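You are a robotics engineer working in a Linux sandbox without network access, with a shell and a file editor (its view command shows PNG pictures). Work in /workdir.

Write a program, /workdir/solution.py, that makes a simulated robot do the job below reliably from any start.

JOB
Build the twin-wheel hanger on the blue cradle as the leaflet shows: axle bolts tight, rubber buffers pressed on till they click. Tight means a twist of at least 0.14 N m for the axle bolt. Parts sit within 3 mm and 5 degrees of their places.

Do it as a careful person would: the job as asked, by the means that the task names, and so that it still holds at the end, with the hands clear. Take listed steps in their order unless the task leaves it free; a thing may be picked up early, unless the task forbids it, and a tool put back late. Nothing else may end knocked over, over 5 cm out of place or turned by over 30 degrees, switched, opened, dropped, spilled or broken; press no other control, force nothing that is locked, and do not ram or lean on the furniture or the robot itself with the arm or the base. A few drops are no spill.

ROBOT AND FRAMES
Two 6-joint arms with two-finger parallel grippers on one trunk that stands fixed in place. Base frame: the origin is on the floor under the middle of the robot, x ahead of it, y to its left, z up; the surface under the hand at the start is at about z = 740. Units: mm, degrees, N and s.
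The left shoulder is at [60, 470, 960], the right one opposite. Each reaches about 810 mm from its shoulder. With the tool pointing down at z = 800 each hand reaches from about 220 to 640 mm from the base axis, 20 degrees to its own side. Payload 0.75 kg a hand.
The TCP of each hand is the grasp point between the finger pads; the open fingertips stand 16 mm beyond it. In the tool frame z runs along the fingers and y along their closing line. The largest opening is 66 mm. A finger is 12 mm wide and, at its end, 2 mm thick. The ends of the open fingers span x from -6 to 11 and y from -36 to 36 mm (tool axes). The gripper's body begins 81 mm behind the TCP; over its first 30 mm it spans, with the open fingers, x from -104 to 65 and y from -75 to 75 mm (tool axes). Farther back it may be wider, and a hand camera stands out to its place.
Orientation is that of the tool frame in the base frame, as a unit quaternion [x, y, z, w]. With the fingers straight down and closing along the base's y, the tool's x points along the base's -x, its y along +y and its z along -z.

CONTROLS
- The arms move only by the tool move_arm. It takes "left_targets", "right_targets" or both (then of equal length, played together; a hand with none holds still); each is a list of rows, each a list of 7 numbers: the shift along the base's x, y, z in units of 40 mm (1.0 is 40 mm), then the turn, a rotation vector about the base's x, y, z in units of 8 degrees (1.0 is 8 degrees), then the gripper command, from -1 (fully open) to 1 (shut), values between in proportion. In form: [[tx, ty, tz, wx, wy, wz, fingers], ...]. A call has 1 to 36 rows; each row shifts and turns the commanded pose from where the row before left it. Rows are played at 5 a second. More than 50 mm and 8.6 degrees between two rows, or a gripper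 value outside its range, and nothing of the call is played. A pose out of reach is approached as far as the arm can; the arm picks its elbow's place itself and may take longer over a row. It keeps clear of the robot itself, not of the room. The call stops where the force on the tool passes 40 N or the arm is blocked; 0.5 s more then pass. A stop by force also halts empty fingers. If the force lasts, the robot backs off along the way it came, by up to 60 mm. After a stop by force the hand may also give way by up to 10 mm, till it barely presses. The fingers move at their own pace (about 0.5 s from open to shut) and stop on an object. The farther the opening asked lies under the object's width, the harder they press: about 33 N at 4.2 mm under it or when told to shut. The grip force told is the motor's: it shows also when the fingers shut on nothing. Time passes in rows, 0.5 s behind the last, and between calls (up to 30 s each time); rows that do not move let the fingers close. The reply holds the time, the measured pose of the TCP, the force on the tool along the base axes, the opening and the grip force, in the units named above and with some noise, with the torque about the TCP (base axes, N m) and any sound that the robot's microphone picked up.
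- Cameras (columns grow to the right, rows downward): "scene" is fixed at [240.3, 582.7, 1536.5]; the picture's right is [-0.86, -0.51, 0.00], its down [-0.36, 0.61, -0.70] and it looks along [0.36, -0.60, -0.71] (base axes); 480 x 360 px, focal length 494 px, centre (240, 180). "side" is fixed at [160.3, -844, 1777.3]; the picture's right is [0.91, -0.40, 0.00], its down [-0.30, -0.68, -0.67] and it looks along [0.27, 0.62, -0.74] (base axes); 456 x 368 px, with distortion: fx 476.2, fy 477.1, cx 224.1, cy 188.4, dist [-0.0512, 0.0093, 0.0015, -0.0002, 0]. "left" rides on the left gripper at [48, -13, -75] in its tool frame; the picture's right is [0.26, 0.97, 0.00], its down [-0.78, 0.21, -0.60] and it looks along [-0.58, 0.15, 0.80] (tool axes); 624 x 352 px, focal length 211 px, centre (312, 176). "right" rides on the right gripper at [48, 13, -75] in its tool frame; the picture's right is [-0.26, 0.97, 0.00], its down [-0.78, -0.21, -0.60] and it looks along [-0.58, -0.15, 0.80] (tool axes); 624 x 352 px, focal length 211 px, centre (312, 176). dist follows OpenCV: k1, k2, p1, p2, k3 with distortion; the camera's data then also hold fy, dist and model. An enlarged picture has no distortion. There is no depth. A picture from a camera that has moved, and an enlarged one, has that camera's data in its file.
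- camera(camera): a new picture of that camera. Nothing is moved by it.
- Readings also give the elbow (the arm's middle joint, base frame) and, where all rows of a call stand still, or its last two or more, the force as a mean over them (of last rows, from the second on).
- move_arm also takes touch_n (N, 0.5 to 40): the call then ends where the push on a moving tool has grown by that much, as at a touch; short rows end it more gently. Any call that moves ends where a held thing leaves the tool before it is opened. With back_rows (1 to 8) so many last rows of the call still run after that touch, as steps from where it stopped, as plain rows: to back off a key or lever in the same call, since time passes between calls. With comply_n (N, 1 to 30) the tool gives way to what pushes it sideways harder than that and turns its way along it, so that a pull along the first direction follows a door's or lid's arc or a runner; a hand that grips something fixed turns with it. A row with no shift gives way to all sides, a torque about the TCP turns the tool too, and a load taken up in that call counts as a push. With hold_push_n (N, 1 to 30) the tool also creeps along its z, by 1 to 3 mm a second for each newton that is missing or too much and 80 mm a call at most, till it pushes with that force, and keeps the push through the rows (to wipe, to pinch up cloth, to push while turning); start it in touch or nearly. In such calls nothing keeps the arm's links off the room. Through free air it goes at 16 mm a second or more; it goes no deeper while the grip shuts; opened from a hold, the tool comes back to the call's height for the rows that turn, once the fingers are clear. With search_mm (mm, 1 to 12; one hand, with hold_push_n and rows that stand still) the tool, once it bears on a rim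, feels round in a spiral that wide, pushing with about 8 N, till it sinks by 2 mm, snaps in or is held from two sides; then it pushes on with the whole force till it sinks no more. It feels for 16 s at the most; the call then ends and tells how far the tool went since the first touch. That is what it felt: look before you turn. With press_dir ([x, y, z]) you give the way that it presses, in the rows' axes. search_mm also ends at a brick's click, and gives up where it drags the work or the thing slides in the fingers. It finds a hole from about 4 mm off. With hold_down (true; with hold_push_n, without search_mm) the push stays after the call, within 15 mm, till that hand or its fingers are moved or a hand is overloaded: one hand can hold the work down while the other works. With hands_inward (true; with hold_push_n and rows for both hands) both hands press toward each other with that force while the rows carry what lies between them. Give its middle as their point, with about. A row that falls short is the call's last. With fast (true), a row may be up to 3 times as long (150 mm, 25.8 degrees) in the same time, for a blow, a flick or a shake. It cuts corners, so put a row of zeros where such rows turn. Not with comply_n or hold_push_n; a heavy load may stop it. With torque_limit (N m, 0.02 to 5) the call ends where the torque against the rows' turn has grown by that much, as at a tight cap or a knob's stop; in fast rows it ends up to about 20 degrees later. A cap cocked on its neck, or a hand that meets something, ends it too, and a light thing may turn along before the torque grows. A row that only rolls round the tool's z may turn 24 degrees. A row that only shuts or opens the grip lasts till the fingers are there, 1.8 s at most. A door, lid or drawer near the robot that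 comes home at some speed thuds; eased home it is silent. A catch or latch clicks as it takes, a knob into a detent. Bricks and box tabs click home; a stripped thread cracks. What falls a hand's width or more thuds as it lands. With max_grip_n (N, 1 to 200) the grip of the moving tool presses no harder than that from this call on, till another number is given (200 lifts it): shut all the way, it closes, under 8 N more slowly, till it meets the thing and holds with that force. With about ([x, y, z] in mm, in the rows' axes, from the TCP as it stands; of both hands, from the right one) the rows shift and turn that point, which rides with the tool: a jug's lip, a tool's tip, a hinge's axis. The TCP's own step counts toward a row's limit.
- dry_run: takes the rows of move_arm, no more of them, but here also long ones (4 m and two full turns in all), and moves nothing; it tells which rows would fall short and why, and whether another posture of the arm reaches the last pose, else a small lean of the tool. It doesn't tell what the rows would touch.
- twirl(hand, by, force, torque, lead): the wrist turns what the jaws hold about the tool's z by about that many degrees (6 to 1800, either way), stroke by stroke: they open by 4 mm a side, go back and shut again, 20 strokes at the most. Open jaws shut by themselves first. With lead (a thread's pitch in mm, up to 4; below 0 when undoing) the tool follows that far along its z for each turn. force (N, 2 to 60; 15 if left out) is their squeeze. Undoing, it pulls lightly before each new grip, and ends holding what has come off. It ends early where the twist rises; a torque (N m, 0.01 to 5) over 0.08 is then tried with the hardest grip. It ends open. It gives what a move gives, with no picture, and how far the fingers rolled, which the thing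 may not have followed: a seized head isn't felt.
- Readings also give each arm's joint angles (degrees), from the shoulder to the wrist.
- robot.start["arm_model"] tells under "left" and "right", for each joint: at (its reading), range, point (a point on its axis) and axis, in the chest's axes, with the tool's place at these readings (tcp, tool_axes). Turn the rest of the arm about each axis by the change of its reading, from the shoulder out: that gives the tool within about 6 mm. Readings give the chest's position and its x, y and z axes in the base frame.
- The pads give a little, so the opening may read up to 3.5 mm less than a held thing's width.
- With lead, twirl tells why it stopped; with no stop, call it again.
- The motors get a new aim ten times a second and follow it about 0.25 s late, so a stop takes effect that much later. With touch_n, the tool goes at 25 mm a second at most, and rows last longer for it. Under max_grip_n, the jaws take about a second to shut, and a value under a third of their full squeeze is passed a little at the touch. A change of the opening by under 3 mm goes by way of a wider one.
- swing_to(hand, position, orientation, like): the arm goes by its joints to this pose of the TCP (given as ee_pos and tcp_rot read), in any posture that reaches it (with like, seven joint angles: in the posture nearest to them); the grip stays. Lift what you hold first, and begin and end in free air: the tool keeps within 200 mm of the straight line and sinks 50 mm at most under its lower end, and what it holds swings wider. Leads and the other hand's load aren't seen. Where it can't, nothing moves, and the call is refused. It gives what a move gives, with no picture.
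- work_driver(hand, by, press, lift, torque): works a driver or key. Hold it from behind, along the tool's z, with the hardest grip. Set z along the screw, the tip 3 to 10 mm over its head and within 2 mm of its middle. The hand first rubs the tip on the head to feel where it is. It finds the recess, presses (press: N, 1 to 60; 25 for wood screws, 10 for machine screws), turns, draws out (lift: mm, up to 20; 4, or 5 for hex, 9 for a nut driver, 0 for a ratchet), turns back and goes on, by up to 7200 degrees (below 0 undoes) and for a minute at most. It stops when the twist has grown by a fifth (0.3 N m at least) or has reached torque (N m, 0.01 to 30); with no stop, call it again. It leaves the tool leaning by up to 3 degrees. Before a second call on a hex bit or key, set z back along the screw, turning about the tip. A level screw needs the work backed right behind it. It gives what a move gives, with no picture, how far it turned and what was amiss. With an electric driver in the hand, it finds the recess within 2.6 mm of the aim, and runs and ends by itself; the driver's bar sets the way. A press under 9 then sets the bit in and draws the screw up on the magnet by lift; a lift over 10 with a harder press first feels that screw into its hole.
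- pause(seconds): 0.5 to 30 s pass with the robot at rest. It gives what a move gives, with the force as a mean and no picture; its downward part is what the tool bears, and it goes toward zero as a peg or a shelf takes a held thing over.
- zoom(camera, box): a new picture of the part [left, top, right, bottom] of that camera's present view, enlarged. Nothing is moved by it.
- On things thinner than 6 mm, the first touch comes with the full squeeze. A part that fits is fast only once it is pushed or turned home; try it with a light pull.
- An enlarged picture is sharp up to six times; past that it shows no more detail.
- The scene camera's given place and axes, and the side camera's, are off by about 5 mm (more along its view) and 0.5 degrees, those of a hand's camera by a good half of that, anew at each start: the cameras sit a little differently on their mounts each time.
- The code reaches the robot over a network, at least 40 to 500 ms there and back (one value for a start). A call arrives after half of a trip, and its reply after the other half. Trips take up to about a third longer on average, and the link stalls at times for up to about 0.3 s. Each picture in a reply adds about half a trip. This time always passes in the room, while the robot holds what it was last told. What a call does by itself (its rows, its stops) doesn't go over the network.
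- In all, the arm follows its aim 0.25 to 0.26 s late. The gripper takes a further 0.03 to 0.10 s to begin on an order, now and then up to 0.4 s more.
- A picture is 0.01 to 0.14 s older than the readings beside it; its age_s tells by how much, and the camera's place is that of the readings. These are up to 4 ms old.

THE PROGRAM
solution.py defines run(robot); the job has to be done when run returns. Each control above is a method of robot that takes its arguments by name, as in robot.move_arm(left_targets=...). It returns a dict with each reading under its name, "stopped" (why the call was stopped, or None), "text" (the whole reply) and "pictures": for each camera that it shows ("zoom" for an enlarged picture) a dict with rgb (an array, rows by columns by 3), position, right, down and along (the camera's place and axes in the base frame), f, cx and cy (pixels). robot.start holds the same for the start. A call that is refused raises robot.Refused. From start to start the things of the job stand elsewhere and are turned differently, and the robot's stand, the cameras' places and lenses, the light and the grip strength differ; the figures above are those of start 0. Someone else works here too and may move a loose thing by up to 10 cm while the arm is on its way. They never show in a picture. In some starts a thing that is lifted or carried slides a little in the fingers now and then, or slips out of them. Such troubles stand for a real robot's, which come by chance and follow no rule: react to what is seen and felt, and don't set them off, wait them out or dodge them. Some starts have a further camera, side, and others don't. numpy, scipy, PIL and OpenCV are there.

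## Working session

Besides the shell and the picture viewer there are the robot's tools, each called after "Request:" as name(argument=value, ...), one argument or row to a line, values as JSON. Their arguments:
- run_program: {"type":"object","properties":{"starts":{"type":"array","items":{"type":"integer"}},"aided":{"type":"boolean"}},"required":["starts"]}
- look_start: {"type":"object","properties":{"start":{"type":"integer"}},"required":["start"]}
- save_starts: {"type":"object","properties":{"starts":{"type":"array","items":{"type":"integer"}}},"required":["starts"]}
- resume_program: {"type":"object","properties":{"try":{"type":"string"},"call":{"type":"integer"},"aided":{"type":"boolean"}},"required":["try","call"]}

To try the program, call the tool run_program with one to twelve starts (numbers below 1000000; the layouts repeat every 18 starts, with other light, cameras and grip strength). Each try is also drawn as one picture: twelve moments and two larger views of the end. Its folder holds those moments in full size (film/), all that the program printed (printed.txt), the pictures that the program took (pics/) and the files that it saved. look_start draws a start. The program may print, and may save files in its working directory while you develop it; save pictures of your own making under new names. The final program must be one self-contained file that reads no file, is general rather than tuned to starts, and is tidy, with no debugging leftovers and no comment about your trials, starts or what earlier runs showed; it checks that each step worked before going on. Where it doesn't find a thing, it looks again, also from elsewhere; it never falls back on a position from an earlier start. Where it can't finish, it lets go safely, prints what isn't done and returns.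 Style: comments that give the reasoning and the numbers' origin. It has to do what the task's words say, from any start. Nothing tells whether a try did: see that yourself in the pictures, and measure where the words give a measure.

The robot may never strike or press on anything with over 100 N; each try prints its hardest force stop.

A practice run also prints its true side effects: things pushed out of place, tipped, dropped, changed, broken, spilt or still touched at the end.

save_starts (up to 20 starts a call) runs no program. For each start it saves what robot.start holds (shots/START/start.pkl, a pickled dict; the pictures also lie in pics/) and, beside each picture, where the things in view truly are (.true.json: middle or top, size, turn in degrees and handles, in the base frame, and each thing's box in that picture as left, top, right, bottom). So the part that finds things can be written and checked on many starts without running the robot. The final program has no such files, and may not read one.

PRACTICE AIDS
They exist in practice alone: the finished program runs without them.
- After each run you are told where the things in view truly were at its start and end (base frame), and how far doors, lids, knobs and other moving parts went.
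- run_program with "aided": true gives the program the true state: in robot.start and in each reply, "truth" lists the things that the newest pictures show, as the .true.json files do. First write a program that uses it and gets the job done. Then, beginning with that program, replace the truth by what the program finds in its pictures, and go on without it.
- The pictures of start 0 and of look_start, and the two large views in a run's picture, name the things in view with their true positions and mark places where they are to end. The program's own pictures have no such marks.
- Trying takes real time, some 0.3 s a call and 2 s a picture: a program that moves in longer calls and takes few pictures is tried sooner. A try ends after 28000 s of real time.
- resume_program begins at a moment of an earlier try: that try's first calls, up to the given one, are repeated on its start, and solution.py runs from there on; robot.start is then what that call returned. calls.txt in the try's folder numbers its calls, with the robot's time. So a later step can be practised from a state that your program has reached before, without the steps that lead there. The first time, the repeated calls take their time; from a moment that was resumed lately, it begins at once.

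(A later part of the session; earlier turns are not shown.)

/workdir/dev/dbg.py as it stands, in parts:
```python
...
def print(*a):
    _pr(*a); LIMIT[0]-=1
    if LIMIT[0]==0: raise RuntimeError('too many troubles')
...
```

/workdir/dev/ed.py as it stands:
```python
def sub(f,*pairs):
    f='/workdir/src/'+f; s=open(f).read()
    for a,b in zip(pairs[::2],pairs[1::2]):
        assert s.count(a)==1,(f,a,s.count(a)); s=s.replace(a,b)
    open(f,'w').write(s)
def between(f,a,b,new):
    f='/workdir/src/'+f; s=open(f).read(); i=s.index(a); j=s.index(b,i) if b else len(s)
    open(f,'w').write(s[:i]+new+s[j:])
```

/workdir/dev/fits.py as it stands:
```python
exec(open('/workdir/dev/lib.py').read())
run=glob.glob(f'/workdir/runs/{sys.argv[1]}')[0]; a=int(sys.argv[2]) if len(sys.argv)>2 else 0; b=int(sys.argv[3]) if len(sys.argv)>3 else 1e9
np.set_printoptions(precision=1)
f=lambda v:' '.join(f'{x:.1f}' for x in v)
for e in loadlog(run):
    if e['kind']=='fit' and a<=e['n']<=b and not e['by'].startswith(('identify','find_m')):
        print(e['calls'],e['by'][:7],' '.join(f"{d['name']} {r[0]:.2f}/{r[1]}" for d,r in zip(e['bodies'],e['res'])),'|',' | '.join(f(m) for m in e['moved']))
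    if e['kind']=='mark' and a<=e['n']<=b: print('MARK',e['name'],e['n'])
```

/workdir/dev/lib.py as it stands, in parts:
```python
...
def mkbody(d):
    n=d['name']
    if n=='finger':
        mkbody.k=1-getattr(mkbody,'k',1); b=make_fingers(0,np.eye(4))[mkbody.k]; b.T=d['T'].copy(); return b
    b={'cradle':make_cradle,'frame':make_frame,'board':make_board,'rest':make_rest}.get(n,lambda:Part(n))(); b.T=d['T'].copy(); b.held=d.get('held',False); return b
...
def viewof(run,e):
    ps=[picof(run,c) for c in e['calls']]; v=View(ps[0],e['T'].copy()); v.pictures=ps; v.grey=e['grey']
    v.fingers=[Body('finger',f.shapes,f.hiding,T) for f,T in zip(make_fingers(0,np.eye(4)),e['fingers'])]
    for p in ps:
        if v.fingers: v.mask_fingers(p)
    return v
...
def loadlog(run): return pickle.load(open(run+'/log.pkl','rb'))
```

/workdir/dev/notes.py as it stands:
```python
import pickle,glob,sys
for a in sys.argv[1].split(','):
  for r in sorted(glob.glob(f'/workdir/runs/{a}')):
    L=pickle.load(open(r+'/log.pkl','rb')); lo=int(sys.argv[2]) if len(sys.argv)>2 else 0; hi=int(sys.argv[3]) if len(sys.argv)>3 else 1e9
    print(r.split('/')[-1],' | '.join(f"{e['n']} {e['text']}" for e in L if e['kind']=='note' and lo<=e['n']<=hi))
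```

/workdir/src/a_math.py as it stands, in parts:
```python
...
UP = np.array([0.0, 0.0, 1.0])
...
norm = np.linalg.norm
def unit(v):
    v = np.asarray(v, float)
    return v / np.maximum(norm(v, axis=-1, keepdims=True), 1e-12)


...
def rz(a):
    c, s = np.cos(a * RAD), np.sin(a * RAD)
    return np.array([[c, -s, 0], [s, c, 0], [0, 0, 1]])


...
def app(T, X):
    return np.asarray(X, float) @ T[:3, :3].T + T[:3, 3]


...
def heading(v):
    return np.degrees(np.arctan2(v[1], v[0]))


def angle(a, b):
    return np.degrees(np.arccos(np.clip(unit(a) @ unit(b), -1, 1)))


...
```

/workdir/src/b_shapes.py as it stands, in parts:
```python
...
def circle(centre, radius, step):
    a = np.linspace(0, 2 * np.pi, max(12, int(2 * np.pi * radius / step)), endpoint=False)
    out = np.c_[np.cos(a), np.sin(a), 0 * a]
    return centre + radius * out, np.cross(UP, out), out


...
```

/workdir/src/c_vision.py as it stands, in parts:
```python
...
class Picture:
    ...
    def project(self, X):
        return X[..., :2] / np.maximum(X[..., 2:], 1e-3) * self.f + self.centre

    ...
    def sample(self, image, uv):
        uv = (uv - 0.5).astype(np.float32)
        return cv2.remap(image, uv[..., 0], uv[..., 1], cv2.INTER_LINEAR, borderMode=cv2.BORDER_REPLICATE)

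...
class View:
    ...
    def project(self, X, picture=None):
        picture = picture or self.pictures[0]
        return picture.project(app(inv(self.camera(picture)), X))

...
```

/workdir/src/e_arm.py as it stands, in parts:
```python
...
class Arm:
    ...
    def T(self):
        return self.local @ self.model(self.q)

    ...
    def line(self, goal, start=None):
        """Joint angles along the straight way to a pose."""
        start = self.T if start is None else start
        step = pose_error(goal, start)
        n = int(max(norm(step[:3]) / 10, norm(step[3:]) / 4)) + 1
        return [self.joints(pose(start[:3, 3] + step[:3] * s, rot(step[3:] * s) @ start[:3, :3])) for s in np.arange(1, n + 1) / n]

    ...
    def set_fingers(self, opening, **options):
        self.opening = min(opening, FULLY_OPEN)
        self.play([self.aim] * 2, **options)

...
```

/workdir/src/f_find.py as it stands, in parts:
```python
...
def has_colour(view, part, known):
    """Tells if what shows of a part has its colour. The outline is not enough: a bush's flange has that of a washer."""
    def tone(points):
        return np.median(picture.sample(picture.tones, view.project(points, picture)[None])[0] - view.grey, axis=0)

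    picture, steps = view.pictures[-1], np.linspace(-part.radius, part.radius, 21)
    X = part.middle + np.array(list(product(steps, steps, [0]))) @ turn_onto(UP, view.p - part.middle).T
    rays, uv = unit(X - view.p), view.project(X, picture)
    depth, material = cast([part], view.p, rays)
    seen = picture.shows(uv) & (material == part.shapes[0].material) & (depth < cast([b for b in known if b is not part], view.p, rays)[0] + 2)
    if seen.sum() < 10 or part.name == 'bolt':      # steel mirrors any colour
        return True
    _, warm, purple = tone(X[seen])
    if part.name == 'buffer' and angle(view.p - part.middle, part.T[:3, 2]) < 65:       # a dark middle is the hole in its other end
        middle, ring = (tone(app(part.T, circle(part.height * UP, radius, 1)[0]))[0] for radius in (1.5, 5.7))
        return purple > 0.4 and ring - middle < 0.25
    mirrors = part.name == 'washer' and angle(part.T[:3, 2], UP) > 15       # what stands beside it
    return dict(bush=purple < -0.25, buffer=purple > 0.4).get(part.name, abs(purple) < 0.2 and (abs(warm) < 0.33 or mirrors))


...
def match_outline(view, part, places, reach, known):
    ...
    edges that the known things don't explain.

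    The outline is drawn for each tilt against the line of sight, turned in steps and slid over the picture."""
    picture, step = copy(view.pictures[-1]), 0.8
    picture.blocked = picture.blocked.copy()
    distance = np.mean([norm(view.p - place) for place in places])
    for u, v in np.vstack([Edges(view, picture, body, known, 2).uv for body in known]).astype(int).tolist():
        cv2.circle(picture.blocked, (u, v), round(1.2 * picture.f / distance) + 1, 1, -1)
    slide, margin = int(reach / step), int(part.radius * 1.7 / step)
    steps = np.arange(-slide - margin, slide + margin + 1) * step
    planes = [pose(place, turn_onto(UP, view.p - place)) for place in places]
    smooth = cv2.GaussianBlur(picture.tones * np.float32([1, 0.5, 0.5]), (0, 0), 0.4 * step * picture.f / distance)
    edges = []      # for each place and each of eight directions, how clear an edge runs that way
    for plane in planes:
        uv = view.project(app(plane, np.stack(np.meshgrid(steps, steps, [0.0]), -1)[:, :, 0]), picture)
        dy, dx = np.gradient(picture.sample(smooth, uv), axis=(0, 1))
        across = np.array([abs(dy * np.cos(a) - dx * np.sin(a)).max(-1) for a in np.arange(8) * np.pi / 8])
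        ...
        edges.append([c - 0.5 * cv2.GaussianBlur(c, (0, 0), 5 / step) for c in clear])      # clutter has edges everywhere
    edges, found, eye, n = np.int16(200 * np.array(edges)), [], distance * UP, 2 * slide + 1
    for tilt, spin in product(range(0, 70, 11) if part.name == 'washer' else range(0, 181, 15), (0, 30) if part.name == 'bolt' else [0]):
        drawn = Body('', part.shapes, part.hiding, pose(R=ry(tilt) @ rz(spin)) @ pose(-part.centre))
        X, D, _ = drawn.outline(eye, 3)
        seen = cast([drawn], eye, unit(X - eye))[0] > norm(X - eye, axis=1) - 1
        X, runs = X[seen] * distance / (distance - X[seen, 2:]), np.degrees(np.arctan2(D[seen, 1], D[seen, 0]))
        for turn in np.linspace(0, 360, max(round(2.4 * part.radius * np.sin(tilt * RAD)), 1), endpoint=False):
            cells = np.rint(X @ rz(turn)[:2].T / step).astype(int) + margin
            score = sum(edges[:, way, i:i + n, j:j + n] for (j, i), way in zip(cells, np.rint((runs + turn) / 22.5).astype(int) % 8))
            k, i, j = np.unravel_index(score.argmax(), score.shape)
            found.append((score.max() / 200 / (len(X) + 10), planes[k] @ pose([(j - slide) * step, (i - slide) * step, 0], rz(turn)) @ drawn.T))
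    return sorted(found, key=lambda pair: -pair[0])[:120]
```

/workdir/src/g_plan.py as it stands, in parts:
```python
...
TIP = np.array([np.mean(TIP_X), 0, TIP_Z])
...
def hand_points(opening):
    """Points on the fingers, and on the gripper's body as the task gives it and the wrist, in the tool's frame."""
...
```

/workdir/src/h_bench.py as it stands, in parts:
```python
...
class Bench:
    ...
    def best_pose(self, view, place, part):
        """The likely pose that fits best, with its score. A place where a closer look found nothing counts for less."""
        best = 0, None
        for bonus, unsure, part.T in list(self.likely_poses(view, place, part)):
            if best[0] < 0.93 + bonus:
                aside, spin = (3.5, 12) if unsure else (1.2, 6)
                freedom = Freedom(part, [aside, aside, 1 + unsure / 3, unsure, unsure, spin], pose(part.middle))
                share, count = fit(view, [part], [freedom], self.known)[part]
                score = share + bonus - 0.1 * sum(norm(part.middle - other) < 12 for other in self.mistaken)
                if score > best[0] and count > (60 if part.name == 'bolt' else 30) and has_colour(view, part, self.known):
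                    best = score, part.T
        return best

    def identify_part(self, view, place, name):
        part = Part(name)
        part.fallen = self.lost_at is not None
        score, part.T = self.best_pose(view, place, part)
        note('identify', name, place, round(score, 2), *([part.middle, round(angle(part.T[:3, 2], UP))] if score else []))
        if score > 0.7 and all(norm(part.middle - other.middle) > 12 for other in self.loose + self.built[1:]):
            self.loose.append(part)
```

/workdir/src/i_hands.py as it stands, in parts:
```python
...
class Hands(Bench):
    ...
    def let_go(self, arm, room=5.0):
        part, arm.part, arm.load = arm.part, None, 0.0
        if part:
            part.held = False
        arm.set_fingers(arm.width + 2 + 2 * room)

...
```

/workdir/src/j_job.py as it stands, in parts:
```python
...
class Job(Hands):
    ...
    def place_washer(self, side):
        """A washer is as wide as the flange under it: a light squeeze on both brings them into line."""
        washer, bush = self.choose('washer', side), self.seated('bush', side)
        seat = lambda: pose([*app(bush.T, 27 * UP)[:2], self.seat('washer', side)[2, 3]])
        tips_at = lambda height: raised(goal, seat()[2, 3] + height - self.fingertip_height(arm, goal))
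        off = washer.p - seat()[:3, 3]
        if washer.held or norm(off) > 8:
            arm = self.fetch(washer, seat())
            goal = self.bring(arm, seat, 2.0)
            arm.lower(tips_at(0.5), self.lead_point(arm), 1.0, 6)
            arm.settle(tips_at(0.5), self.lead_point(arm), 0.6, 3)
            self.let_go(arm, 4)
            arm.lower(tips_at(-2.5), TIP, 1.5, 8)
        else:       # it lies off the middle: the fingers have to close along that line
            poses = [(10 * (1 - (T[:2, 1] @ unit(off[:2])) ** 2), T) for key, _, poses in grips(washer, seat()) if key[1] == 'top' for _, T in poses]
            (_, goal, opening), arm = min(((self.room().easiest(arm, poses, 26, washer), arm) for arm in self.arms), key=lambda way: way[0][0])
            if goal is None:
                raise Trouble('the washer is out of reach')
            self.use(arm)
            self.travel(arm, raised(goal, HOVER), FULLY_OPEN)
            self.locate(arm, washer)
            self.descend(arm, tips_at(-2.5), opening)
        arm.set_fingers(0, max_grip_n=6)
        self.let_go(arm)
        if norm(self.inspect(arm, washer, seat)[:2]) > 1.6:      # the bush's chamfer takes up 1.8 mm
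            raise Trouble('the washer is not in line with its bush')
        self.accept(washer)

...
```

```bash
cd /workdir && python3 dev/fits.py '034*219' 274 280; python3 dev/fits.py '034*233' 236 243;  python3 dev/notes.py '034*233' 200 275 | tr '|' '\n'; cat dev/show.py
```

```text
[276, 277] sight cradle 0.99/127 frame 0.93/240 | 0.2 0.6 -0.4 -0.0 0.1 -0.1 | 0.5 0.3 -0.0 0.0 0.0 -0.3
[276, 277] locate bush 1.00/152 | 0.5 0.3 0.1 0.0 0.0 0.0 | 0.0 0.0 -0.1 -0.0 0.0 0.0
[276, 277] locate bush 1.00/152 | 0.5 0.3 0.2 0.2 0.1 -0.0 | -0.0 -0.0 -0.0 -0.0 0.0 0.0
[279, 280] sight cradle 1.00/117 frame 0.92/318 | 0.2 0.9 -0.5 -0.1 0.1 0.1 | -0.0 0.1 -0.0 0.0 -0.0 -0.0
[279, 280] locate bush 0.98/168 | 0.5 0.2 0.3 -0.0 0.0 0.0 | -0.0 -0.0 -0.1 -0.0 -0.0 0.0
[279, 280] locate bush 0.93/171 | 0.4 0.2 0.6 -0.2 0.5 -0.0 | -0.0 -0.0 -0.0 -0.0 -0.0 0.0
[235, 236] sight cradle 0.98/306 frame 0.93/508 | 1.5 0.7 0.2 0.0 0.2 0.0 | -0.0 0.0 -0.0 0.0 0.0 0.1
[235, 236] locate wheel 1.00/151 | 0.4 -0.2 0.2 -0.0 0.0 -0.0 | -0.0 -0.0 -0.1 0.0 0.0 0.0
MARK slide in the right wheel 236
[241, 242] sight cradle 1.00/43 frame 1.00/7 | 0.1 -1.3 0.4 -0.3 -0.1 -0.1 | -0.0 0.0 -0.0 0.0 0.0 0.1
[241, 242] locate bush 0.25/153 | 0.2 4.0 0.1 -0.0 0.0 0.0 | -0.0 -0.7 -0.3 -0.1 -0.0 -0.0
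[241, 242] locate bush 0.66/140 | 1.0 4.4 -13.5 1.4 0.2 -0.0 | 0.0 -0.1 1.8 -0.1 -0.0 -0.0
034_start233 201 short 0.1 
 236 wheel off [ 0.4 -0.2  0.2] 
 236 bush l (-40, 'top') 4.0  
 245 !! put in the left bush: the bush is not where it was expected 
 254 bush r (-40, 'top') 5.8  
 265 short -0.5
exec(open('/workdir/dev/lib.py').read())
# usage: show.py run:call[:w] ...   overlay of the last fit that used this picture call
ims=[]; cols=2; scale=1
for a in sys.argv[1:]:
    if a.startswith('c='): cols=int(a[2:]); continue
    if a.startswith('s='): scale=float(a[2:]); continue
    run,c,*o=a.split(':'); run=glob.glob(f'/workdir/runs/{run}')[0]; c=int(c); L=loadlog(run)
    es=[e for e in L if e['kind']=='fit' and c in e['calls']]
    if not es or 'raw' in o: ims.append(label(picof(run,c).rgb,c)); continue
    e=es[-1]; v=viewof(run,e); p=v.pictures[e['calls'].index(c)]
    B=[mkbody(d) for d in e['bodies']+e['scene']]
    ims.append(label(overlay(v,p,B),c))
sheet(ims,cols,scale=scale)
```

```bash
cd /workdir && python3 dev/show.py '034*219:277:raw' '034*219:280:raw' '034*233:241' '034*233:242' '034*225:1302:raw' '034*223:439:raw' c=2; python3 dev/notes.py '034*225' 1270 1312 | tr '|' '\n'; python3 dev/notes.py '034*223' 400 452 | tr '|' '\n'
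```

```text
034_start225 1285 buffer True 6 [-1.1  1.4 -1.3] 
 1296 buffer off [0.  0.1 0.1] 
 1296 yaw 0.6169199272788505 
 1296 buffer r (-10, 'top') 0.3  
 1303 !! press on the right buffer: the buffer is not where it was expected 
 1312 !! match_outline:1127 < likely_poses:1554 < best_pose:1563 < identify_part:1576 < scan:1462 < search:1412 < choose:1940 < place_buffer:2294 < run:2336 < dev:2426 < run:2419 ValueError: operands could not be broadcast together with shapes (1,45,45) (1,45,0)
034_start223 406 short -0.0 
 433 identify washer [581.  27. 756.] 0.21 [591.1  29.9 741. ] 0 
 434 identify washer [569. 144. 756.] 0.21 [577.5 152.2 740.8] 0 
 435 identify washer [566. 168. 756.] 0.12 [574.9 179.8 740.9] 0 
 437 identify washer [449.1  41.2 747.9] 0.44 [452.2  37.9 769.5] 63 
 438 identify washer [483.6 171.9 759.7] 0.84 [481.2 145.2 790.4] 0 
 439 identify washer [484.4  54.8 757.4] 0.26 [487.   64.5 785. ] 58 
 440 identify washer [511.9 138.9 759.4] 0.2 [500.7 123.9 767.9] 89 
 440 !! lay on the right washer: the washer is not where it was expected 
 449 identify washer [444.5  18.  762. ] 0.81 [451.8  38.5 770.8] 64 
 449 washer l (25, 'top') 3.4  
 452 !! locate:1636 < pick:1717 < fetch:1775 < place_washer:2168 < run:2336 < dev:2426 < run:2419 TypeError: can't multiply sequence by non-int of type 'numpy.bool'
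```

View /workdir/dev/m.png

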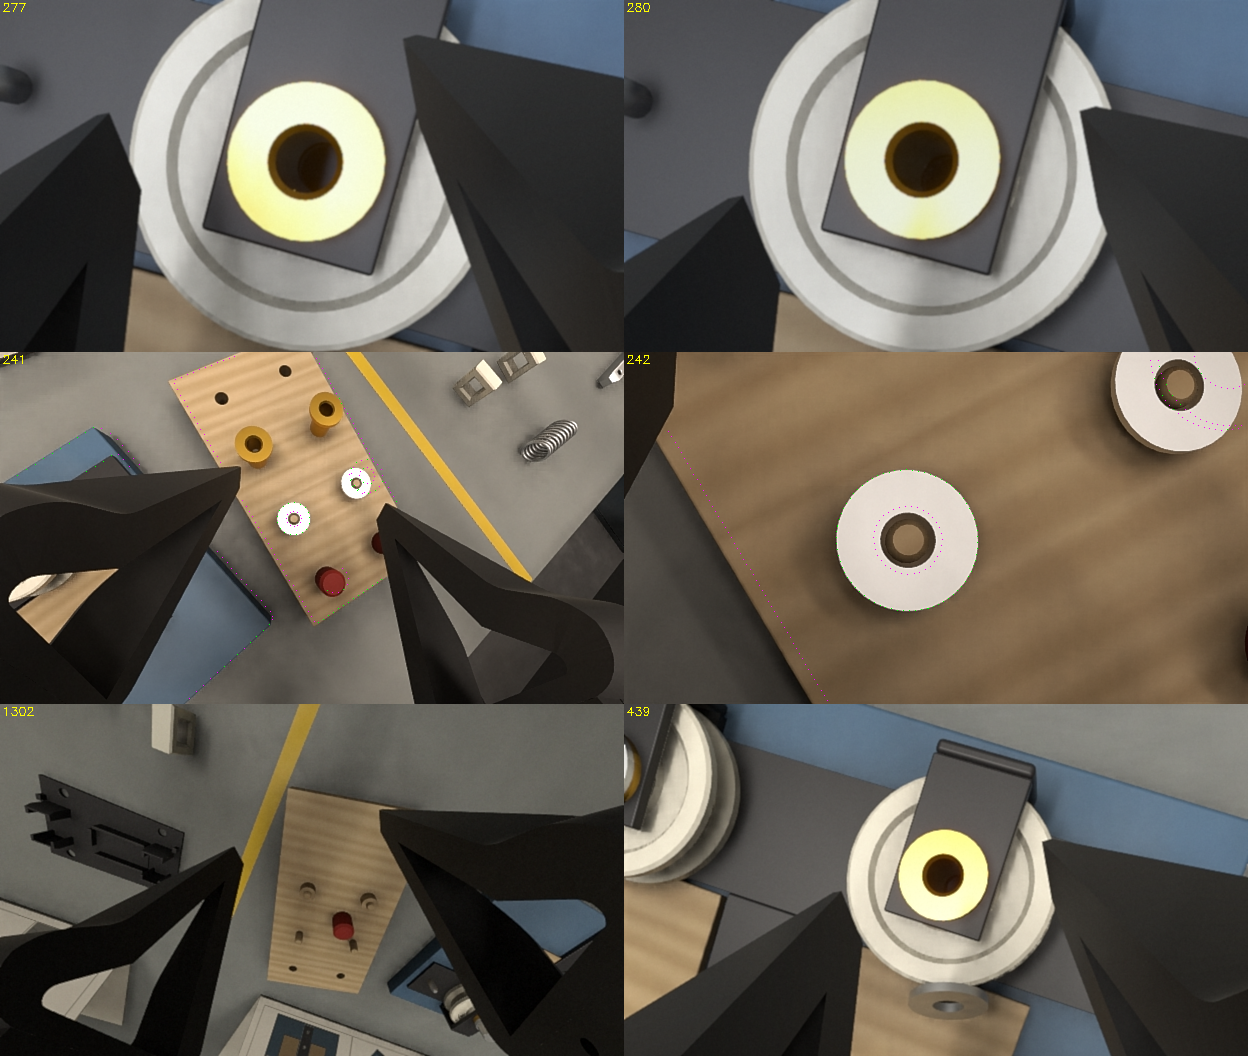

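```bash
cd /workdir && for r in runs/034*; do echo -n "${r: -3}: "; python3 dev/notes.py "${r#runs/}" | tr '|' '\n' | grep -E "washer (l|r|off)|lay on" | sed 's/lay on the//; s/the washer is//' | tr '\n' ';' | cut -c1-620; echo; done; cat dev/moves.py dev/pt.py
```

```text
216:  311 washer r (-50, 'top') 12.7  ; 346 washer off [ 0.8  1.4 -0.1] ; 346 washer r (-35, 'top') 3.1  ; 380 washer off [2.4 1.  0.3] ; 380 !!  right washer:  not in line with its bush ; 398 washer off [0.6 2.2 0.1] ; 398 !!  right washer:  not in line with its bush ; 417 washer off [0.8 0.3 0. ] ;

217:  337 washer r (-45, 'top') 6.1  ; 372 washer off [ 1.   0.2 -0. ] ; 372 washer r (-25, 'top') 1.8  ; 410 washer off [-0.9 -0.2  0.3] ;

218:  310 washer l (-30, 'top') 2.6  ; 347 washer off [-0.1  0.3  0.3] ; 347 washer r (-40, 'top') 4.7  ; 381 washer off [ 0.4  0.5 -0.1] ;

219: 
220:  405 washer r (-35, 'top') 3.2  ; 438 washer off [ 0.2 -0.6  0.2] ; 438 washer r (-20, 'top') 0.9  ; 469 washer off [ 0.  -1.1  0.2] ;

221:  363 washer r (-15, 'top') 12.5 stage ; 389 washer l (-20, 'flat') 7.8  ; 429 washer off [-0.1  1.   0.2] ; 429 washer r (-35, 'top') 2.9  ; 467 washer off [1.9 1.4 0.2] ; 467 !!  right washer:  not in line with its bush ; 493 washer off [ 3.6 -1.4  0.3] ; 493 !!  right washer:  not in line with its bush ; 513 washer off [2.9 4.6 0.2] ; 513 !!  right washer:  not in line with its bush ; 531 washer off [0.9 0.2 0.2] ;

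222:  499 washer r (-45, 'top') 11.3  ; 533 washer off [ 0.5  0.7 -0.1] ; 533 washer r (-35, 'top') 2.8  ; 574 washer off [0.8 0.2 0.2] ;

223:  358 washer l (-40, 'top') 4.3  ; 395 washer off [-0.1 -0.2  0.1] ; 395 washer r (-35, 'top') 3.7  ; 440 !!  right washer:  not where it was expected ; 449 washer l (25, 'top') 3.4  ;

225:  451 washer r (-35, 'top') 3.0  ; 484 washer off [0.3 0.2 0.2] ; 484 washer r (-15, 'top') 0.7  ; 515 washer off [3.7 0.3 0.5] ; 515 !!  right washer:  not in line with its bush ; 536 washer off [-0.6  0.1  0.4] ; 859 washer off [-0.1 -0.3  0.3] ;

227:  445 washer r (-35, 'top') 3.1  ; 485 washer off [ 1.5 -0.1  0.3] ; 485 washer r (-20, 'top') 1.0  ; 520 washer off [-0.3  0.4  0.5] ;

230:  555 washer l (-35, 'flat') 10.1  ; 593 washer off [0.2 0.3 0.4] ; 593 washer l (-40, 'flat') 15.5  ; 624 washer off [-0.1  0.2  0.5] ;

233:  359 washer l (-40, 'top') 4.4  ; 397 washer off [0.6 0.  0.4] ; 397 washer r (-25, 'top') 1.4  ; 427 washer off [ 0.7 -0.   0.2] ;

exec(open('/workdir/dev/lib.py').read())
run=glob.glob(f'/workdir/runs/{sys.argv[1]}')[0]; a=int(sys.argv[2]); b=int(sys.argv[3]); f=lambda v,k=1:' '.join(f'{x:.{k}f}' for x in v)
for e in loadlog(run):
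    if not a<=e['n']<=b: continue
    if e['kind']=='move': m=e
    if e['kind']=='play':
        snd=[l for l in m['text'].split('\n') if 'sound' in l or 'heard' in l]
        print(e['n'],e['side'][0],e['by'][:16],'tip',f(app(e['T'],TIP)),'part',f(e['part'][:3,3]) if e['part'] is not None else '-','lag',f((e['aim']-e['q'])[[0,1,2,3,4,5]],2) if e['aim'] is not None else None,'F',f(m['F'],0),'Mz',m['M'][2],'w',e['w'],m['stopped'] or '',*snd)
exec(open('/workdir/dev/lib.py').read())
run=glob.glob(f'/workdir/runs/{sys.argv[1]}')[0]; a=int(sys.argv[2]); b=int(sys.argv[3]); f=lambda v,k=1:' '.join(f'{x:5.{k}f}' for x in v)
L=loadlog(run); F=None
for e in L:
    if e['kind']=='mark': F=e['state']['fixed'][1]
    if e['kind']=='fit':
        for d in e['bodies']:
            if d['name']=='frame': F=d['T']
    if not a<=e['n']<=b: continue
    if e['kind']=='move': m=e
    if e['kind']=='note': print('   ',e['text'])
    if e['kind']=='fit': print('   ',e['calls'],e['by'][:7],' '.join(f"{d['name']} {r[0]:.2f}/{r[1]}" for d,r in zip(e['bodies'],e['res'])),'|',' | '.join(f(m).replace('  ',' ') for m in e['moved']))
    if e['kind']=='play' and e['part'] is not None:
        D=inv(F)@e['part']; p=D[:3,3].copy(); p[1]-=np.sign(p[1])*(50 if abs(p[1])<80 else 108)
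        print(e['n'],e['by'][:10],f(p),'tilt',f(D[:2,2]/RAD),'way',''.join('-0+'[int(w)+1] for w in e['way']),'lag',f((e['aim']-e['q'])[:5]),'w',e['w'])
```

```bash
cd /workdir && cat > dev/wsh.py <<'EOF'
# fingertips against the bush while a washer is squared
exec(open('/workdir/dev/lib.py').read())
for arg in sys.argv[1:]:
  r,a,b=arg.split(':'); run=glob.glob(f'/workdir/runs/034*{r}')[0] if len(r)==3 else glob.glob(f'/workdir/runs/{r}')[0]; a=int(a); b=int(b); f=lambda v,k=1:' '.join(f'{x:5.{k}f}' for x in v); print(arg)
  for e in loadlog(run):
    if e['kind']=='fit':
        B=[d['T'] for d in e['bodies']+e['scene'] if d['name']=='bush']
    if not a<=e['n']<=b: continue
    if e['kind']=='move': m=e
    if e['kind']=='note': print('   ',e['text'])
    if e['kind']=='play':
        X=app(e['T'],hand_points(e['w'])[0]); T=min(B,key=lambda T:norm(T[:3,3]-X[0])); top=app(T,27*UP)
        Y=hand_points(e['w'])[0]; low=[X[Y[:,1]*s>0][:,2].min()-top[2] for s in(1,-1)]
        d=(app(e['T'],TIP)-top); y=unit(e['T'][:3,1]*[1,1,0]); x=np.cross(y,UP)
        print(e['n'],e['by'][:20].ljust(20),'tips z',f(low),'across',f([d@y]),'along',f([d@x]),'part',f(e['part'][:3,3]-top) if e['part'] is not None else '-','w',e['w'],'lean',round(angle(e['T'][:3,2],-UP)),'az',round(heading(y)))
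EOF
python3 dev/wsh.py 223:418:430 221:455:513
```

```text
223:418:430
418 nudge<settle         tips z   1.6   2.1 across  -0.1 along  -3.5 part  -0.3  -0.1   4.5 w 21.1 lean 36 az -59
419 nudge<lower          tips z   1.4   1.9 across  -0.2 along  -3.7 part  -0.2   0.1   4.3 w 21.1 lean 36 az -59
420 nudge<lower          tips z   1.3   1.9 across  -0.3 along  -3.9 part  -0.1   0.4   4.3 w 21.1 lean 36 az -59
421 nudge<lower          tips z   0.0   0.5 across  -0.0 along  -3.6 part  -0.2  -0.1   2.9 w 21.1 lean 36 az -59
422 set_fingers<let_go   tips z  -1.0  -0.3 across   0.7 along  -2.8 part - w 31.2 lean 35 az -59
423 nudge<lower          tips z  -1.4  -0.8 across   0.8 along  -2.8 part - w 31.2 lean 36 az -59
424 nudge<lower          tips z  -2.9  -2.2 across  -0.2 along  -3.8 part - w 31.2 lean 36 az -58
425 set_fingers<place_wa tips z  -2.3  -1.8 across  -0.2 along  -5.2 part - w 19.7 lean 36 az -58
426 set_fingers<let_go   tips z  -4.3  -3.8 across   1.8 along  -3.4 part - w 31.8 lean 35 az -58
427 follow<rise          tips z  28.5  28.8 across   3.7 along  -4.0 part - w 31.8 lean 36 az -59
430 follow<step_back     tips z  49.1  49.3 across   7.8 along  12.5 part - w 31.8 lean 36 az -58
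221:455:513
455 nudge<settle         tips z  -0.5  -0.1 across  -1.0 along  -1.8 part  -0.4   0.8   4.2 w 19.9 lean 36 az -70
456 nudge<settle         tips z  -0.6  -0.2 across  -1.1 along  -1.8 part  -0.5   0.9   4.1 w 19.9 lean 36 az -70
457 nudge<settle         tips z   0.5   0.7 across   0.4 along  -3.2 part   1.3   0.0   5.1 w 19.9 lean 36 az -70
458 set_fingers<let_go   tips z  -0.8  -0.5 across   0.8 along  -2.0 part - w 30.0 lean 36 az -70
459 nudge<lower          tips z  -0.8  -0.5 across   0.7 along  -2.0 part - w 30.0 lean 36 az -70
460 nudge<lower          tips z  -1.5  -1.2 across   0.5 along  -1.6 part - w 30.0 lean 36 az -70
461 nudge<lower          tips z  -0.1   0.4 across  -0.9 along  -3.7 part - w 30.0 lean 37 az -70
462 nudge<lower          tips z  -2.3  -1.7 across  -0.7 along  -1.5 part - w 30.0 lean 36 az -70
463 set_fingers<place_wa tips z  -2.4  -1.9 across  -0.6 along  -1.4 part - w 19.9 lean 36 az -71
464 set_fingers<let_go   tips z  -2.8  -2.1 across  -0.5 along  -1.2 part - w 32.0 lean 36 az -71
465 follow<rise          tips z  31.5  32.3 across  -0.8 along   0.4 part - w 32.0 lean 36 az -71
    washer off [1.9 1.4 0.2]
    !! lay on the right washer: the washer is not in line with its bush
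469 set_fingers<let_go   tips z 198.7 198.9 across 362.2 along -221.5 part - w 44.1 lean 0 az 91
471 set_fingers<let_go   tips z  32.4  33.4 across  -0.5 along   0.3 part - w 44.1 lean 36 az -71
472 follow<rise          tips z  66.4  67.7 across  -1.0 along   0.8 part - w 44.1 lean 36 az -71
474 follow<travel        tips z 200.1 200.2 across -481.5 along -225.9 part - w 44.1 lean 1 az 90
476 follow<travel        tips z  32.3  32.1 across   0.4 along  -3.9 part - w 65.9 lean 35 az -126
479 follow<descend       tips z   4.7   4.7 across   0.2 along  -4.2 part - w 44.9 lean 35 az -126
480 nudge<settle         tips z   2.8   2.5 across   1.5 along  -3.2 part - w 42.1 lean 35 az -126
481 nudge<settle         tips z   1.6   1.6 across   0.7 along  -3.1 part - w 41.3 lean 35 az -126
482 nudge<settle         tips z   0.5   0.8 across  -0.4 along  -2.8 part - w 41.7 lean 35 az -126
483 nudge<lower          tips z   1.6   1.9 across   0.3 along  -4.6 part - w 41.7 lean 35 az -126
484 nudge<lower          tips z  -0.4  -0.0 across   0.6 along  -4.2 part - w 40.2 lean 35 az -126
485 nudge<lower          tips z  -1.4  -1.2 across   0.2 along  -3.7 part - w 39.8 lean 35 az -126
486 nudge<lower          tips z  -1.7  -1.5 across   0.2 along  -3.6 part - w 39.8 lean 35 az -126
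487 nudge<lower          tips z  -2.0  -1.6 across  -0.3 along  -3.9 part - w 39.8 lean 35 az -126
488 nudge<lower          tips z  -2.6  -1.9 across  -0.3 along  -3.9 part - w 39.8 lean 35 az -126
489 set_fingers<place_wa tips z  -3.4  -3.2 across   0.4 along  -3.5 part - w 20.3 lean 35 az -126
490 set_fingers<let_go   tips z  -3.7  -3.5 across   1.3 along  -2.9 part - w 32.4 lean 35 az -126
491 follow<rise          tips z  32.0  32.2 across   1.8 along  -4.6 part - w 32.4 lean 35 az -126
    washer off [ 3.6 -1.4  0.3]
    !! lay on the right washer: the washer is not in line with its bush
495 set_fingers<let_go   tips z  32.9  33.2 across   0.8 along  -4.4 part - w 44.1 lean 35 az -126
496 follow<rise          tips z  64.3  64.5 across   2.2 along  -2.3 part - w 44.1 lean 35 az -127
498 set_fingers<let_go   tips z 198.0 198.0 across -481.6 along -227.0 part - w 56.2 lean 0 az 90
500 follow<travel        tips z 199.4 199.3 across 357.7 along -227.3 part - w 44.1 lean 0 az 90
501 follow<travel        tips z  27.3  27.7 across  -1.7 along  -4.0 part - w 65.9 lean 35 az -24
504 follow<descend       tips z   4.1   3.9 across  -0.7 along  -4.5 part - w 42.5 lean 35 az -24
505 nudge<lower          tips z   2.5   2.4 across   0.9 along  -4.3 part - w 41.7 lean 35 az -24
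506 nudge<lower          tips z  -0.7  -0.8 across   1.0 along  -2.4 part - w 40.2 lean 35 az -24
507 nudge<lower          tips z  -1.1  -1.0 across   0.7 along  -2.4 part - w 40.2 lean 35 az -24
508 nudge<lower          tips z  -3.2  -2.6 across  -0.8 along  -3.5 part - w 40.2 lean 35 az -24
509 set_fingers<place_wa tips z  -3.1  -2.9 across   1.3 along  -2.9 part - w 20.3 lean 35 az -25
510 set_fingers<let_go   tips z  -3.5  -2.9 across   0.1 along  -2.7 part - w 32.4 lean 35 az -24
511 follow<rise          tips z  30.1  30.7 across  -0.3 along  -1.8 part - w 32.4 lean 35 az -24
    washer off [2.9 4.6 0.2]
    !! lay on the right washer: the washer is not in line with its bush
```

```bash
cd /workdir && cat > /tmp/e4.py <<'EOF'
exec(open('/workdir/dev/ed.py').read())
sub('j_job.py','''        arm.set_fingers(0, max_grip_n=6)
        self.let_go(arm)''','''        arm.set_fingers(washer.width - 1)      # they just touch; a squeeze would shoot the washer out like a pip
        self.let_go(arm)''','''"""A washer is as wide as the flange under it: a light squeeze on both brings them into line."""''',
'''"""A washer is as wide as the flange under it: fingers that close on both bring them into line."""''')
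sub('f_find.py','''            cells = np.rint(X @ rz(turn)[:2].T / step).astype(int) + margin''','''            cells = np.clip(np.rint(X @ rz(turn)[:2].T / step).astype(int) + margin, 0, 2 * margin)''',
'int(part.radius * 1.7 / step)','int(part.radius * 1.4 / step)',
'''    _, warm, purple = tone(X[seen])
''','''    light, warm, purple = tone(X[seen])
    if part.name == 'bush' and light + view.grey[0] > np.log(235):      # glare leaves only a trace of yellow
        return purple + max(view.grey[2], 0) < -0.08
''')
sub('h_bench.py','''        if score > 0.7 and all(norm(part.middle - other.middle) > 12 for other in self.loose + self.built[1:]):''',
'''        others = [other for other in self.loose + self.built[1:] if (other.name == 'wheel') == (name == 'wheel')]
        if score > 0.7 and all(norm(part.middle - other.middle) > 12 for other in others):''',
'''                if score > best[0] and count''','''                if not unsure:      # its shading has placed it already, and the outline has to agree
                    score -= 0.02 * max(freedom.steps @ freedom.steps - 3, 0)
                if score > best[0] and count''')
EOF
python3 /tmp/e4.py; cat > dev/t30.py <<'EOF'
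# colours of all located bushes and washers
exec(open('/workdir/dev/lib.py').read())
rows=[]
for run in sorted(glob.glob('/workdir/runs/034*')+glob.glob('/workdir/runs/032*')):
    for e in loadlog(run):
        if e['kind']=='fit' and e['by']=='locate' and e['bodies'][0]['name'] in('bush','washer','buffer') and e['res'][0][0]>0.85:
            v=viewof(run,e); part=mkbody(e['bodies'][0]); known=[mkbody(d) for d in e['scene']]; picture=v.pictures[-1]
            X=app(part.T,circle(part.height*UP,8,1)[0]); t=np.median(picture.sample(picture.tones,v.project(X,picture)[None])[0],axis=0)
            ok=has_colour(v,part,known)
            if not ok or (part.name=='bush' and t[0]>np.log(235)): print(run[-3:],e['n'],part.name,ok,round(e['res'][0][0],2),'light',np.exp(t[0]).round(),'raw',t[1:],'rel',(t-v.grey)[1:],round(angle(part.T[:3,2],UP)))
            rows.append(ok)
print(len(rows))
EOF
python3 dev/t30.py
```

```text
205 1046 buffer False 0.88 light 62.0 raw [1.15 0.94] rel [1.18 1.03] 1
210 436 bush True 1.0 light 239.0 raw [ 0.5  -0.51] rel [ 0.43 -0.43] 0
215 302 bush True 0.99 light 238.0 raw [ 0.68 -0.68] rel [ 0.61 -0.57] 0
217 275 bush True 0.98 light 239.0 raw [ 0.66 -0.66] rel [ 0.5  -0.56] 0
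219 277 bush True 1.0 light 256.0 raw [ 0.16 -0.22] rel [ 0.24 -0.2 ] 0
219 277 bush True 1.0 light 256.0 raw [ 0.16 -0.22] rel [ 0.24 -0.2 ] 0
219 280 bush True 0.98 light 241.0 raw [ 0.17 -0.22] rel [ 0.24 -0.21] 0
219 280 bush True 0.93 light 241.0 raw [ 0.17 -0.22] rel [ 0.24 -0.21] 1
219 323 bush True 0.97 light 240.0 raw [ 0.63 -0.63] rel [ 0.7 -0.6] 180
219 358 bush True 0.93 light 262.0 raw [ 0.14 -0.14] rel [ 0.21 -0.12] 180
219 358 bush True 0.95 light 262.0 raw [ 0.14 -0.14] rel [ 0.21 -0.12] 179
219 398 bush True 0.94 light 242.0 raw [ 0.3  -0.35] rel [ 0.37 -0.34] 180
220 354 bush True 1.0 light 249.0 raw [ 0.42 -0.42] rel [ 0.48 -0.39] 0
223 358 bush True 0.99 light 241.0 raw [ 0.54 -0.54] rel [ 0.47 -0.47] 0
223 429 washer False 0.92 light 235.0 raw [ 0.7  -0.66] rel [ 0.63 -0.59] 0
223 429 washer False 0.89 light 235.0 raw [ 0.7  -0.66] rel [ 0.63 -0.59] 2
227 389 bush True 0.99 light 246.0 raw [ 0.47 -0.45] rel [ 0.35 -0.37] 0
230 482 bush True 1.0 light 243.0 raw [ 0.52 -0.55] rel [ 0.64 -0.45] 0
233 307 bush True 0.97 light 247.0 raw [ 0.41 -0.48] rel [ 0.36 -0.4 ] 0
348
```

```bash
cd /workdir && for r in runs/034*; do echo -n "${r: -3}: "; python3 dev/notes.py "${r#runs/}" | tr '|' '\n' | grep -E "bush (l|r) |peck bush|!!.* bush:" | sed 's/put in the [a-z]* bush: the bush//; s/peck bush/peck/' | tr '\n' ';' | tr -s ' ' | cut -c1-520; echo; done
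```

```text
216:  177 bush r (-20, 'top') 8.5 stage ; 204 bush l (-35, 'top') 3.4 ; 247 peck -0.3 [0.4 0.7] 0.0 ; 263 bush r (-35, 'top') 3.1 ; 297 peck 0.1 [-0.5 0.5] 0.0 ;

217:  222 bush r (-45, 'top') 5.9 ; 259 peck -1.0 [0.4 1.8] -0.2 ; 275 bush r (-25, 'top') 1.7 ; 318 peck 0.3 [-1.6 -0.4] 0.0 ;

218:  202 bush l (-40, 'top') 3.9 ; 241 peck 0.3 [ 1.1 -1.3] 0.0 ; 257 bush r (-40, 'top') 5.0 ; 296 peck -0.4 [0.7 0.6] 0.0 ;

219:  224 bush r (-35, 'top') 2.8 ; 261 peck -2.7 [0.7 1.4] -0.3 ; 284 !! is not where it was expected ; 320 bush l (125, 'shank') 21.1 stage ; 330 !! put in the left bush: the grip on the bush failed ; 335 bush l (125, 'shank') 21.5 stage ; 348 !! put in the left bush: the grip on the bush failed ; 353 bush r (125, 'shank') 22.3 stage ; 372 !! put in the left bush: the grip on the bush failed ; 377 bush r (130, 'shank') 23.6 stage ; 389 !! put in the left bush: the grip on the bush failed ; 394 bush r (125, 'shank') 24

220:  304 bush r (-35, 'top') 3.2 ; 339 peck 0.0 [0.7 1.3] 0.0 ; 354 bush r (-15, 'top') 0.8 ; 389 peck -1.8 [0.7 0.2] 0.0 ;

221:  222 bush r (-15, 'top') 5.8 stage ; 249 bush l (-20, 'top') 1.1 ; 289 peck 0.1 [-0. -0.3] 0.0 ; 304 bush r (-35, 'top') 2.9 ; 347 peck -1.0 [0.5 0.6] 0.0 ;

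222:  259 bush r (-15, 'top') 7.8 stage ; 283 bush l (-35, 'top') 3.2 ; 320 peck 0.0 [ 0.5 -0.6] 0.0 ; 335 bush r (-35, 'top') 3.0 ; 375 peck 2.9 [-0.8 0.2] -0.1 ; 398 peck 17.1 [-0.2 -0.2] -0.1 ; 398 !! does not go into its hole ; 427 peck -0.2 [0.5 1.7] -0.9 ; 427 !! has moved in the fingers ; 445 bush r (-35, 'top') 2.9 ; 485 peck 0.0 [-0.5 0.6] 0.0 ;

223:  222 bush r (-20, 'top') 5.2 stage ; 251 bush l (0, 'top') 0.2 ; 289 peck 0.3 [ 0.1 -0.5] 0.0 ; 304 bush r (-35, 'top') 3.8 ; 343 peck -0.1 [-1.4 -0.3] 0.0 ;

225:  287 bush r (-35, 'top') 3.0 ; 328 peck 2.2 [0. 0.2] 0.0 ; 358 peck 15.2 [-0. -0.6] 0.0 ; 358 !! does not go into its hole ; 387 peck -1.0 [0.4 0.7] 0.0 ; 401 bush r (-15, 'top') 0.7 ; 435 peck -0.4 [ 1.1 -0.3] 0.0 ;

227:  249 bush r (-35, 'top') 3.1 ; 295 peck 3.4 [1. 0.3] 0.0 ; 334 peck 15.9 [ 0.4 -0. ] 0.0 ; 334 !! does not go into its hole ; 365 peck -0.2 [-0.9 0.5] 0.0 ; 389 bush r (-20, 'top') 1.0 ; 422 peck -2.7 [0.7 0.7] 0.0 ;

230:  297 bush l (-40, 'top') 5.2 ; 331 peck 0.2 [ 1.2 -3.7] -1.2 ; 331 !! has moved in the fingers ; 365 peck 2.5 [-1. -2.6] -0.4 ; 407 peck 17.1 [-0.3 1.1] -0.4 ; 407 !! does not go into its hole ; 428 bush l (-5, 'top') 0.2 ; 461 peck -1.0 [ 0.6 -0.3] 0.0 ; 477 bush r (-30, 'top') 7.5 stage ; 504 bush l (-20, 'top') 0.9 ; 540 peck -0.1 [-0.7 0.4] 0.0 ;

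233:  236 bush l (-40, 'top') 4.0 ; 245 !! is not where it was expected ; 254 bush r (-40, 'top') 5.8 ; 290 peck 0.4 [0.3 0. ] 0.0 ; 307 bush r (-25, 'top') 1.4 ; 344 peck -0.4 [-0.5 0. ] 0.0 ;
```

```bash
cd /workdir && python3 dev/pt.py '034*222' 358 400
```

```text
358 nudge<brin  -2.5  -2.1  30.3 tilt   0.6   1.0 way -+++-+ lag  -0.3  -0.7  -0.6  -0.3  -0.4 w 20.7
359 nudge<brin  -0.8  -2.0  30.6 tilt   0.2   0.9 way -++--+ lag  -0.3  -0.7  -0.6  -0.5  -0.7 w 20.7
360 nudge<sett   1.3  -0.5  32.0 tilt  -0.4   0.5 way -+++-+ lag  -0.3  -0.7  -0.6   0.4  -0.5 w 20.7
361 nudge<sett   1.0   2.0  32.4 tilt  -0.3  -0.3 way -+++-+ lag  -0.3  -0.6  -0.5  -0.1  -0.1 w 20.7
362 nudge<sett   0.3   1.7  31.5 tilt  -0.0  -0.2 way -+++++ lag  -0.3  -0.8  -0.1  -0.2  -0.1 w 20.7
363 nudge<sett   0.1  -1.6  28.5 tilt   0.2   0.1 way -+++++ lag  -0.3  -0.7  -0.4   0.2   0.0 w 20.7
364 nudge<lowe  -0.2  -2.5  27.5 tilt   0.4   0.2 way -+++-+ lag  -0.3  -0.7  -0.4   0.4  -0.7 w 20.7
365 nudge<lowe  -1.1  -0.7  25.6 tilt   0.7  -0.4 way -+++-+ lag  -0.3  -0.8  -0.4   0.1  -0.8 w 20.7
366 nudge<lowe   1.1   1.0  26.8 tilt   0.1  -0.9 way -++--+ lag  -0.3  -0.7  -0.3  -0.0  -0.5 w 20.7
367 nudge<lowe   1.4   0.9  25.6 tilt   0.0  -1.0 way -++-++ lag  -0.2  -0.7  -0.3  -0.0   0.1 w 20.7
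368 nudge<lowe   1.4   0.9  25.4 tilt   0.1  -1.1 way -++-++ lag  -0.2  -0.8  -0.1  -0.0   0.2 w 20.7
369 nudge<lowe   1.0   0.5  25.3 tilt  -0.1  -0.4 way -++++- lag  -0.2  -0.7   0.1   0.3   0.1 w 20.7
370 nudge<lowe   0.9   0.4  25.3 tilt  -0.2  -0.3 way -+++-- lag  -0.2  -0.7   0.3   0.5  -0.1 w 20.7
371 nudge<lowe   0.1  -0.5  24.7 tilt  -0.0   0.0 way -++++- lag  -0.3  -0.7   0.3   0.6  -0.2 w 20.6
372 nudge<lowe   0.1  -0.5  24.8 tilt   0.1  -0.1 way -+++-- lag  -0.2  -0.7   0.2   0.6  -0.3 w 20.6
373 nudge<lowe   0.1  -0.5  24.8 tilt   0.1  -0.1 way -+++-- lag  -0.2  -0.7   0.2   0.8  -0.4 w 20.6
374 nudge<lowe   1.1   0.2  25.0 tilt   0.2  -0.8 way -+++-- lag   0.0  -0.7   0.2   0.1  -0.0 w 20.6
375 nudge<lowe   0.8  -0.2  24.9 tilt   0.2  -0.7 way -++++- lag  -0.0  -0.6   0.2   0.5   0.2 w 20.6
    peck bush 2.9 [-0.8  0.2] -0.1
376 follow<ris   0.0  -2.1  26.4 tilt   0.5  -0.3 way ---++- lag  -0.3  -2.5  -1.1   0.2  -0.2 w 20.6
377 nudge<sett   0.7   0.3  32.1 tilt   0.3  -1.1 way ---+-- lag  -0.3  -2.3  -1.1   0.0  -0.2 w 20.6
378 nudge<sett   0.8   0.8  33.1 tilt   0.3  -1.3 way ---++- lag  -0.3  -2.3  -1.0   0.0   0.0 w 20.6
379 nudge<sett   0.5   1.3  34.2 tilt   0.4  -1.3 way ---++- lag  -0.3  -2.2  -0.9  -0.2   0.2 w 20.6
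380 nudge<sett  -0.6  -0.6  33.5 tilt   0.9  -1.0 way ---++- lag  -0.3  -2.2  -0.8  -0.1  -0.2 w 20.6
381 nudge<lowe   1.1   0.8  35.5 tilt   0.3  -1.3 way ---+-- lag  -0.3  -2.1  -0.8   0.1   0.1 w 20.6
382 nudge<lowe   0.9  -0.5  35.3 tilt   0.5  -1.0 way ---++- lag  -0.3  -2.1  -0.7   0.2   0.1 w 20.6
383 nudge<lowe  -1.5  -1.3  34.1 tilt   1.3  -1.0 way ---++- lag  -0.3  -2.1  -0.7  -0.1  -0.5 w 20.6
384 nudge<lowe   2.6   1.1  37.7 tilt  -0.0  -0.9 way ------ lag  -0.3  -2.1  -0.4   0.0  -0.2 w 20.6
385 nudge<lowe  -0.2   0.5  36.3 tilt   0.8  -0.8 way ---++- lag  -0.3  -2.0  -0.5  -0.4  -0.1 w 20.6
386 nudge<lowe   0.0   0.4  36.6 tilt   0.7  -0.8 way ---++- lag  -0.3  -2.0  -0.6  -0.3   0.1 w 20.6
387 nudge<lowe   0.0   0.3  36.8 tilt   0.7  -0.8 way ---++- lag  -0.3  -2.0  -0.6  -0.3   0.1 w 20.6
388 nudge<lowe   0.1   0.1  36.8 tilt   0.7  -0.8 way ---++- lag  -0.3  -2.0  -0.6  -0.3   0.2 w 20.6
389 nudge<lowe  -0.2  -0.5  36.7 tilt   0.8  -0.7 way ---++- lag  -0.3  -1.9  -0.7  -0.3   0.1 w 20.6
390 nudge<lowe   0.1  -0.6  38.1 tilt   0.9  -0.6 way ---+-- lag  -0.3  -2.0  -0.2  -0.3  -0.7 w 20.6
391 nudge<lowe   1.2   1.3  39.1 tilt   0.6  -1.1 way ---+-- lag  -0.3  -2.0  -0.2  -0.4  -0.2 w 20.6
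392 nudge<lowe   0.6  -0.4  38.3 tilt   0.7  -0.8 way ---++- lag  -0.3  -1.9  -0.4   0.1   0.1 w 20.6
393 nudge<lowe  -0.1  -1.2  37.8 tilt   1.0  -0.6 way ---++- lag  -0.2  -2.0  -0.3  -0.0  -0.3 w 20.6
394 nudge<lowe   1.3  -0.1  38.8 tilt   0.6  -1.0 way ---+-- lag  -0.3  -1.9  -0.4   0.6  -0.1 w 20.6
395 nudge<lowe  -1.3  -0.4  37.5 tilt   1.4  -1.1 way ---++- lag  -0.2  -1.9  -0.5  -0.0  -0.2 w 20.6
396 nudge<lowe   0.3   0.2  38.9 tilt   0.8  -0.9 way ------ lag  -0.2  -1.9  -0.4  -0.4  -0.3 w 20.6
397 nudge<lowe   0.2   0.3  39.0 tilt   0.8  -0.9 way ---++- lag  -0.2  -1.9  -0.4  -0.0  -0.1 w 20.6
398 nudge<lowe   0.2   0.2  39.1 tilt   0.8  -0.9 way ---++- lag  -0.2  -1.9  -0.4   0.0   0.0 w 20.6
    peck bush 17.1 [-0.2 -0.2] -0.1
    !! put in the right bush: the bush does not go into its hole
```

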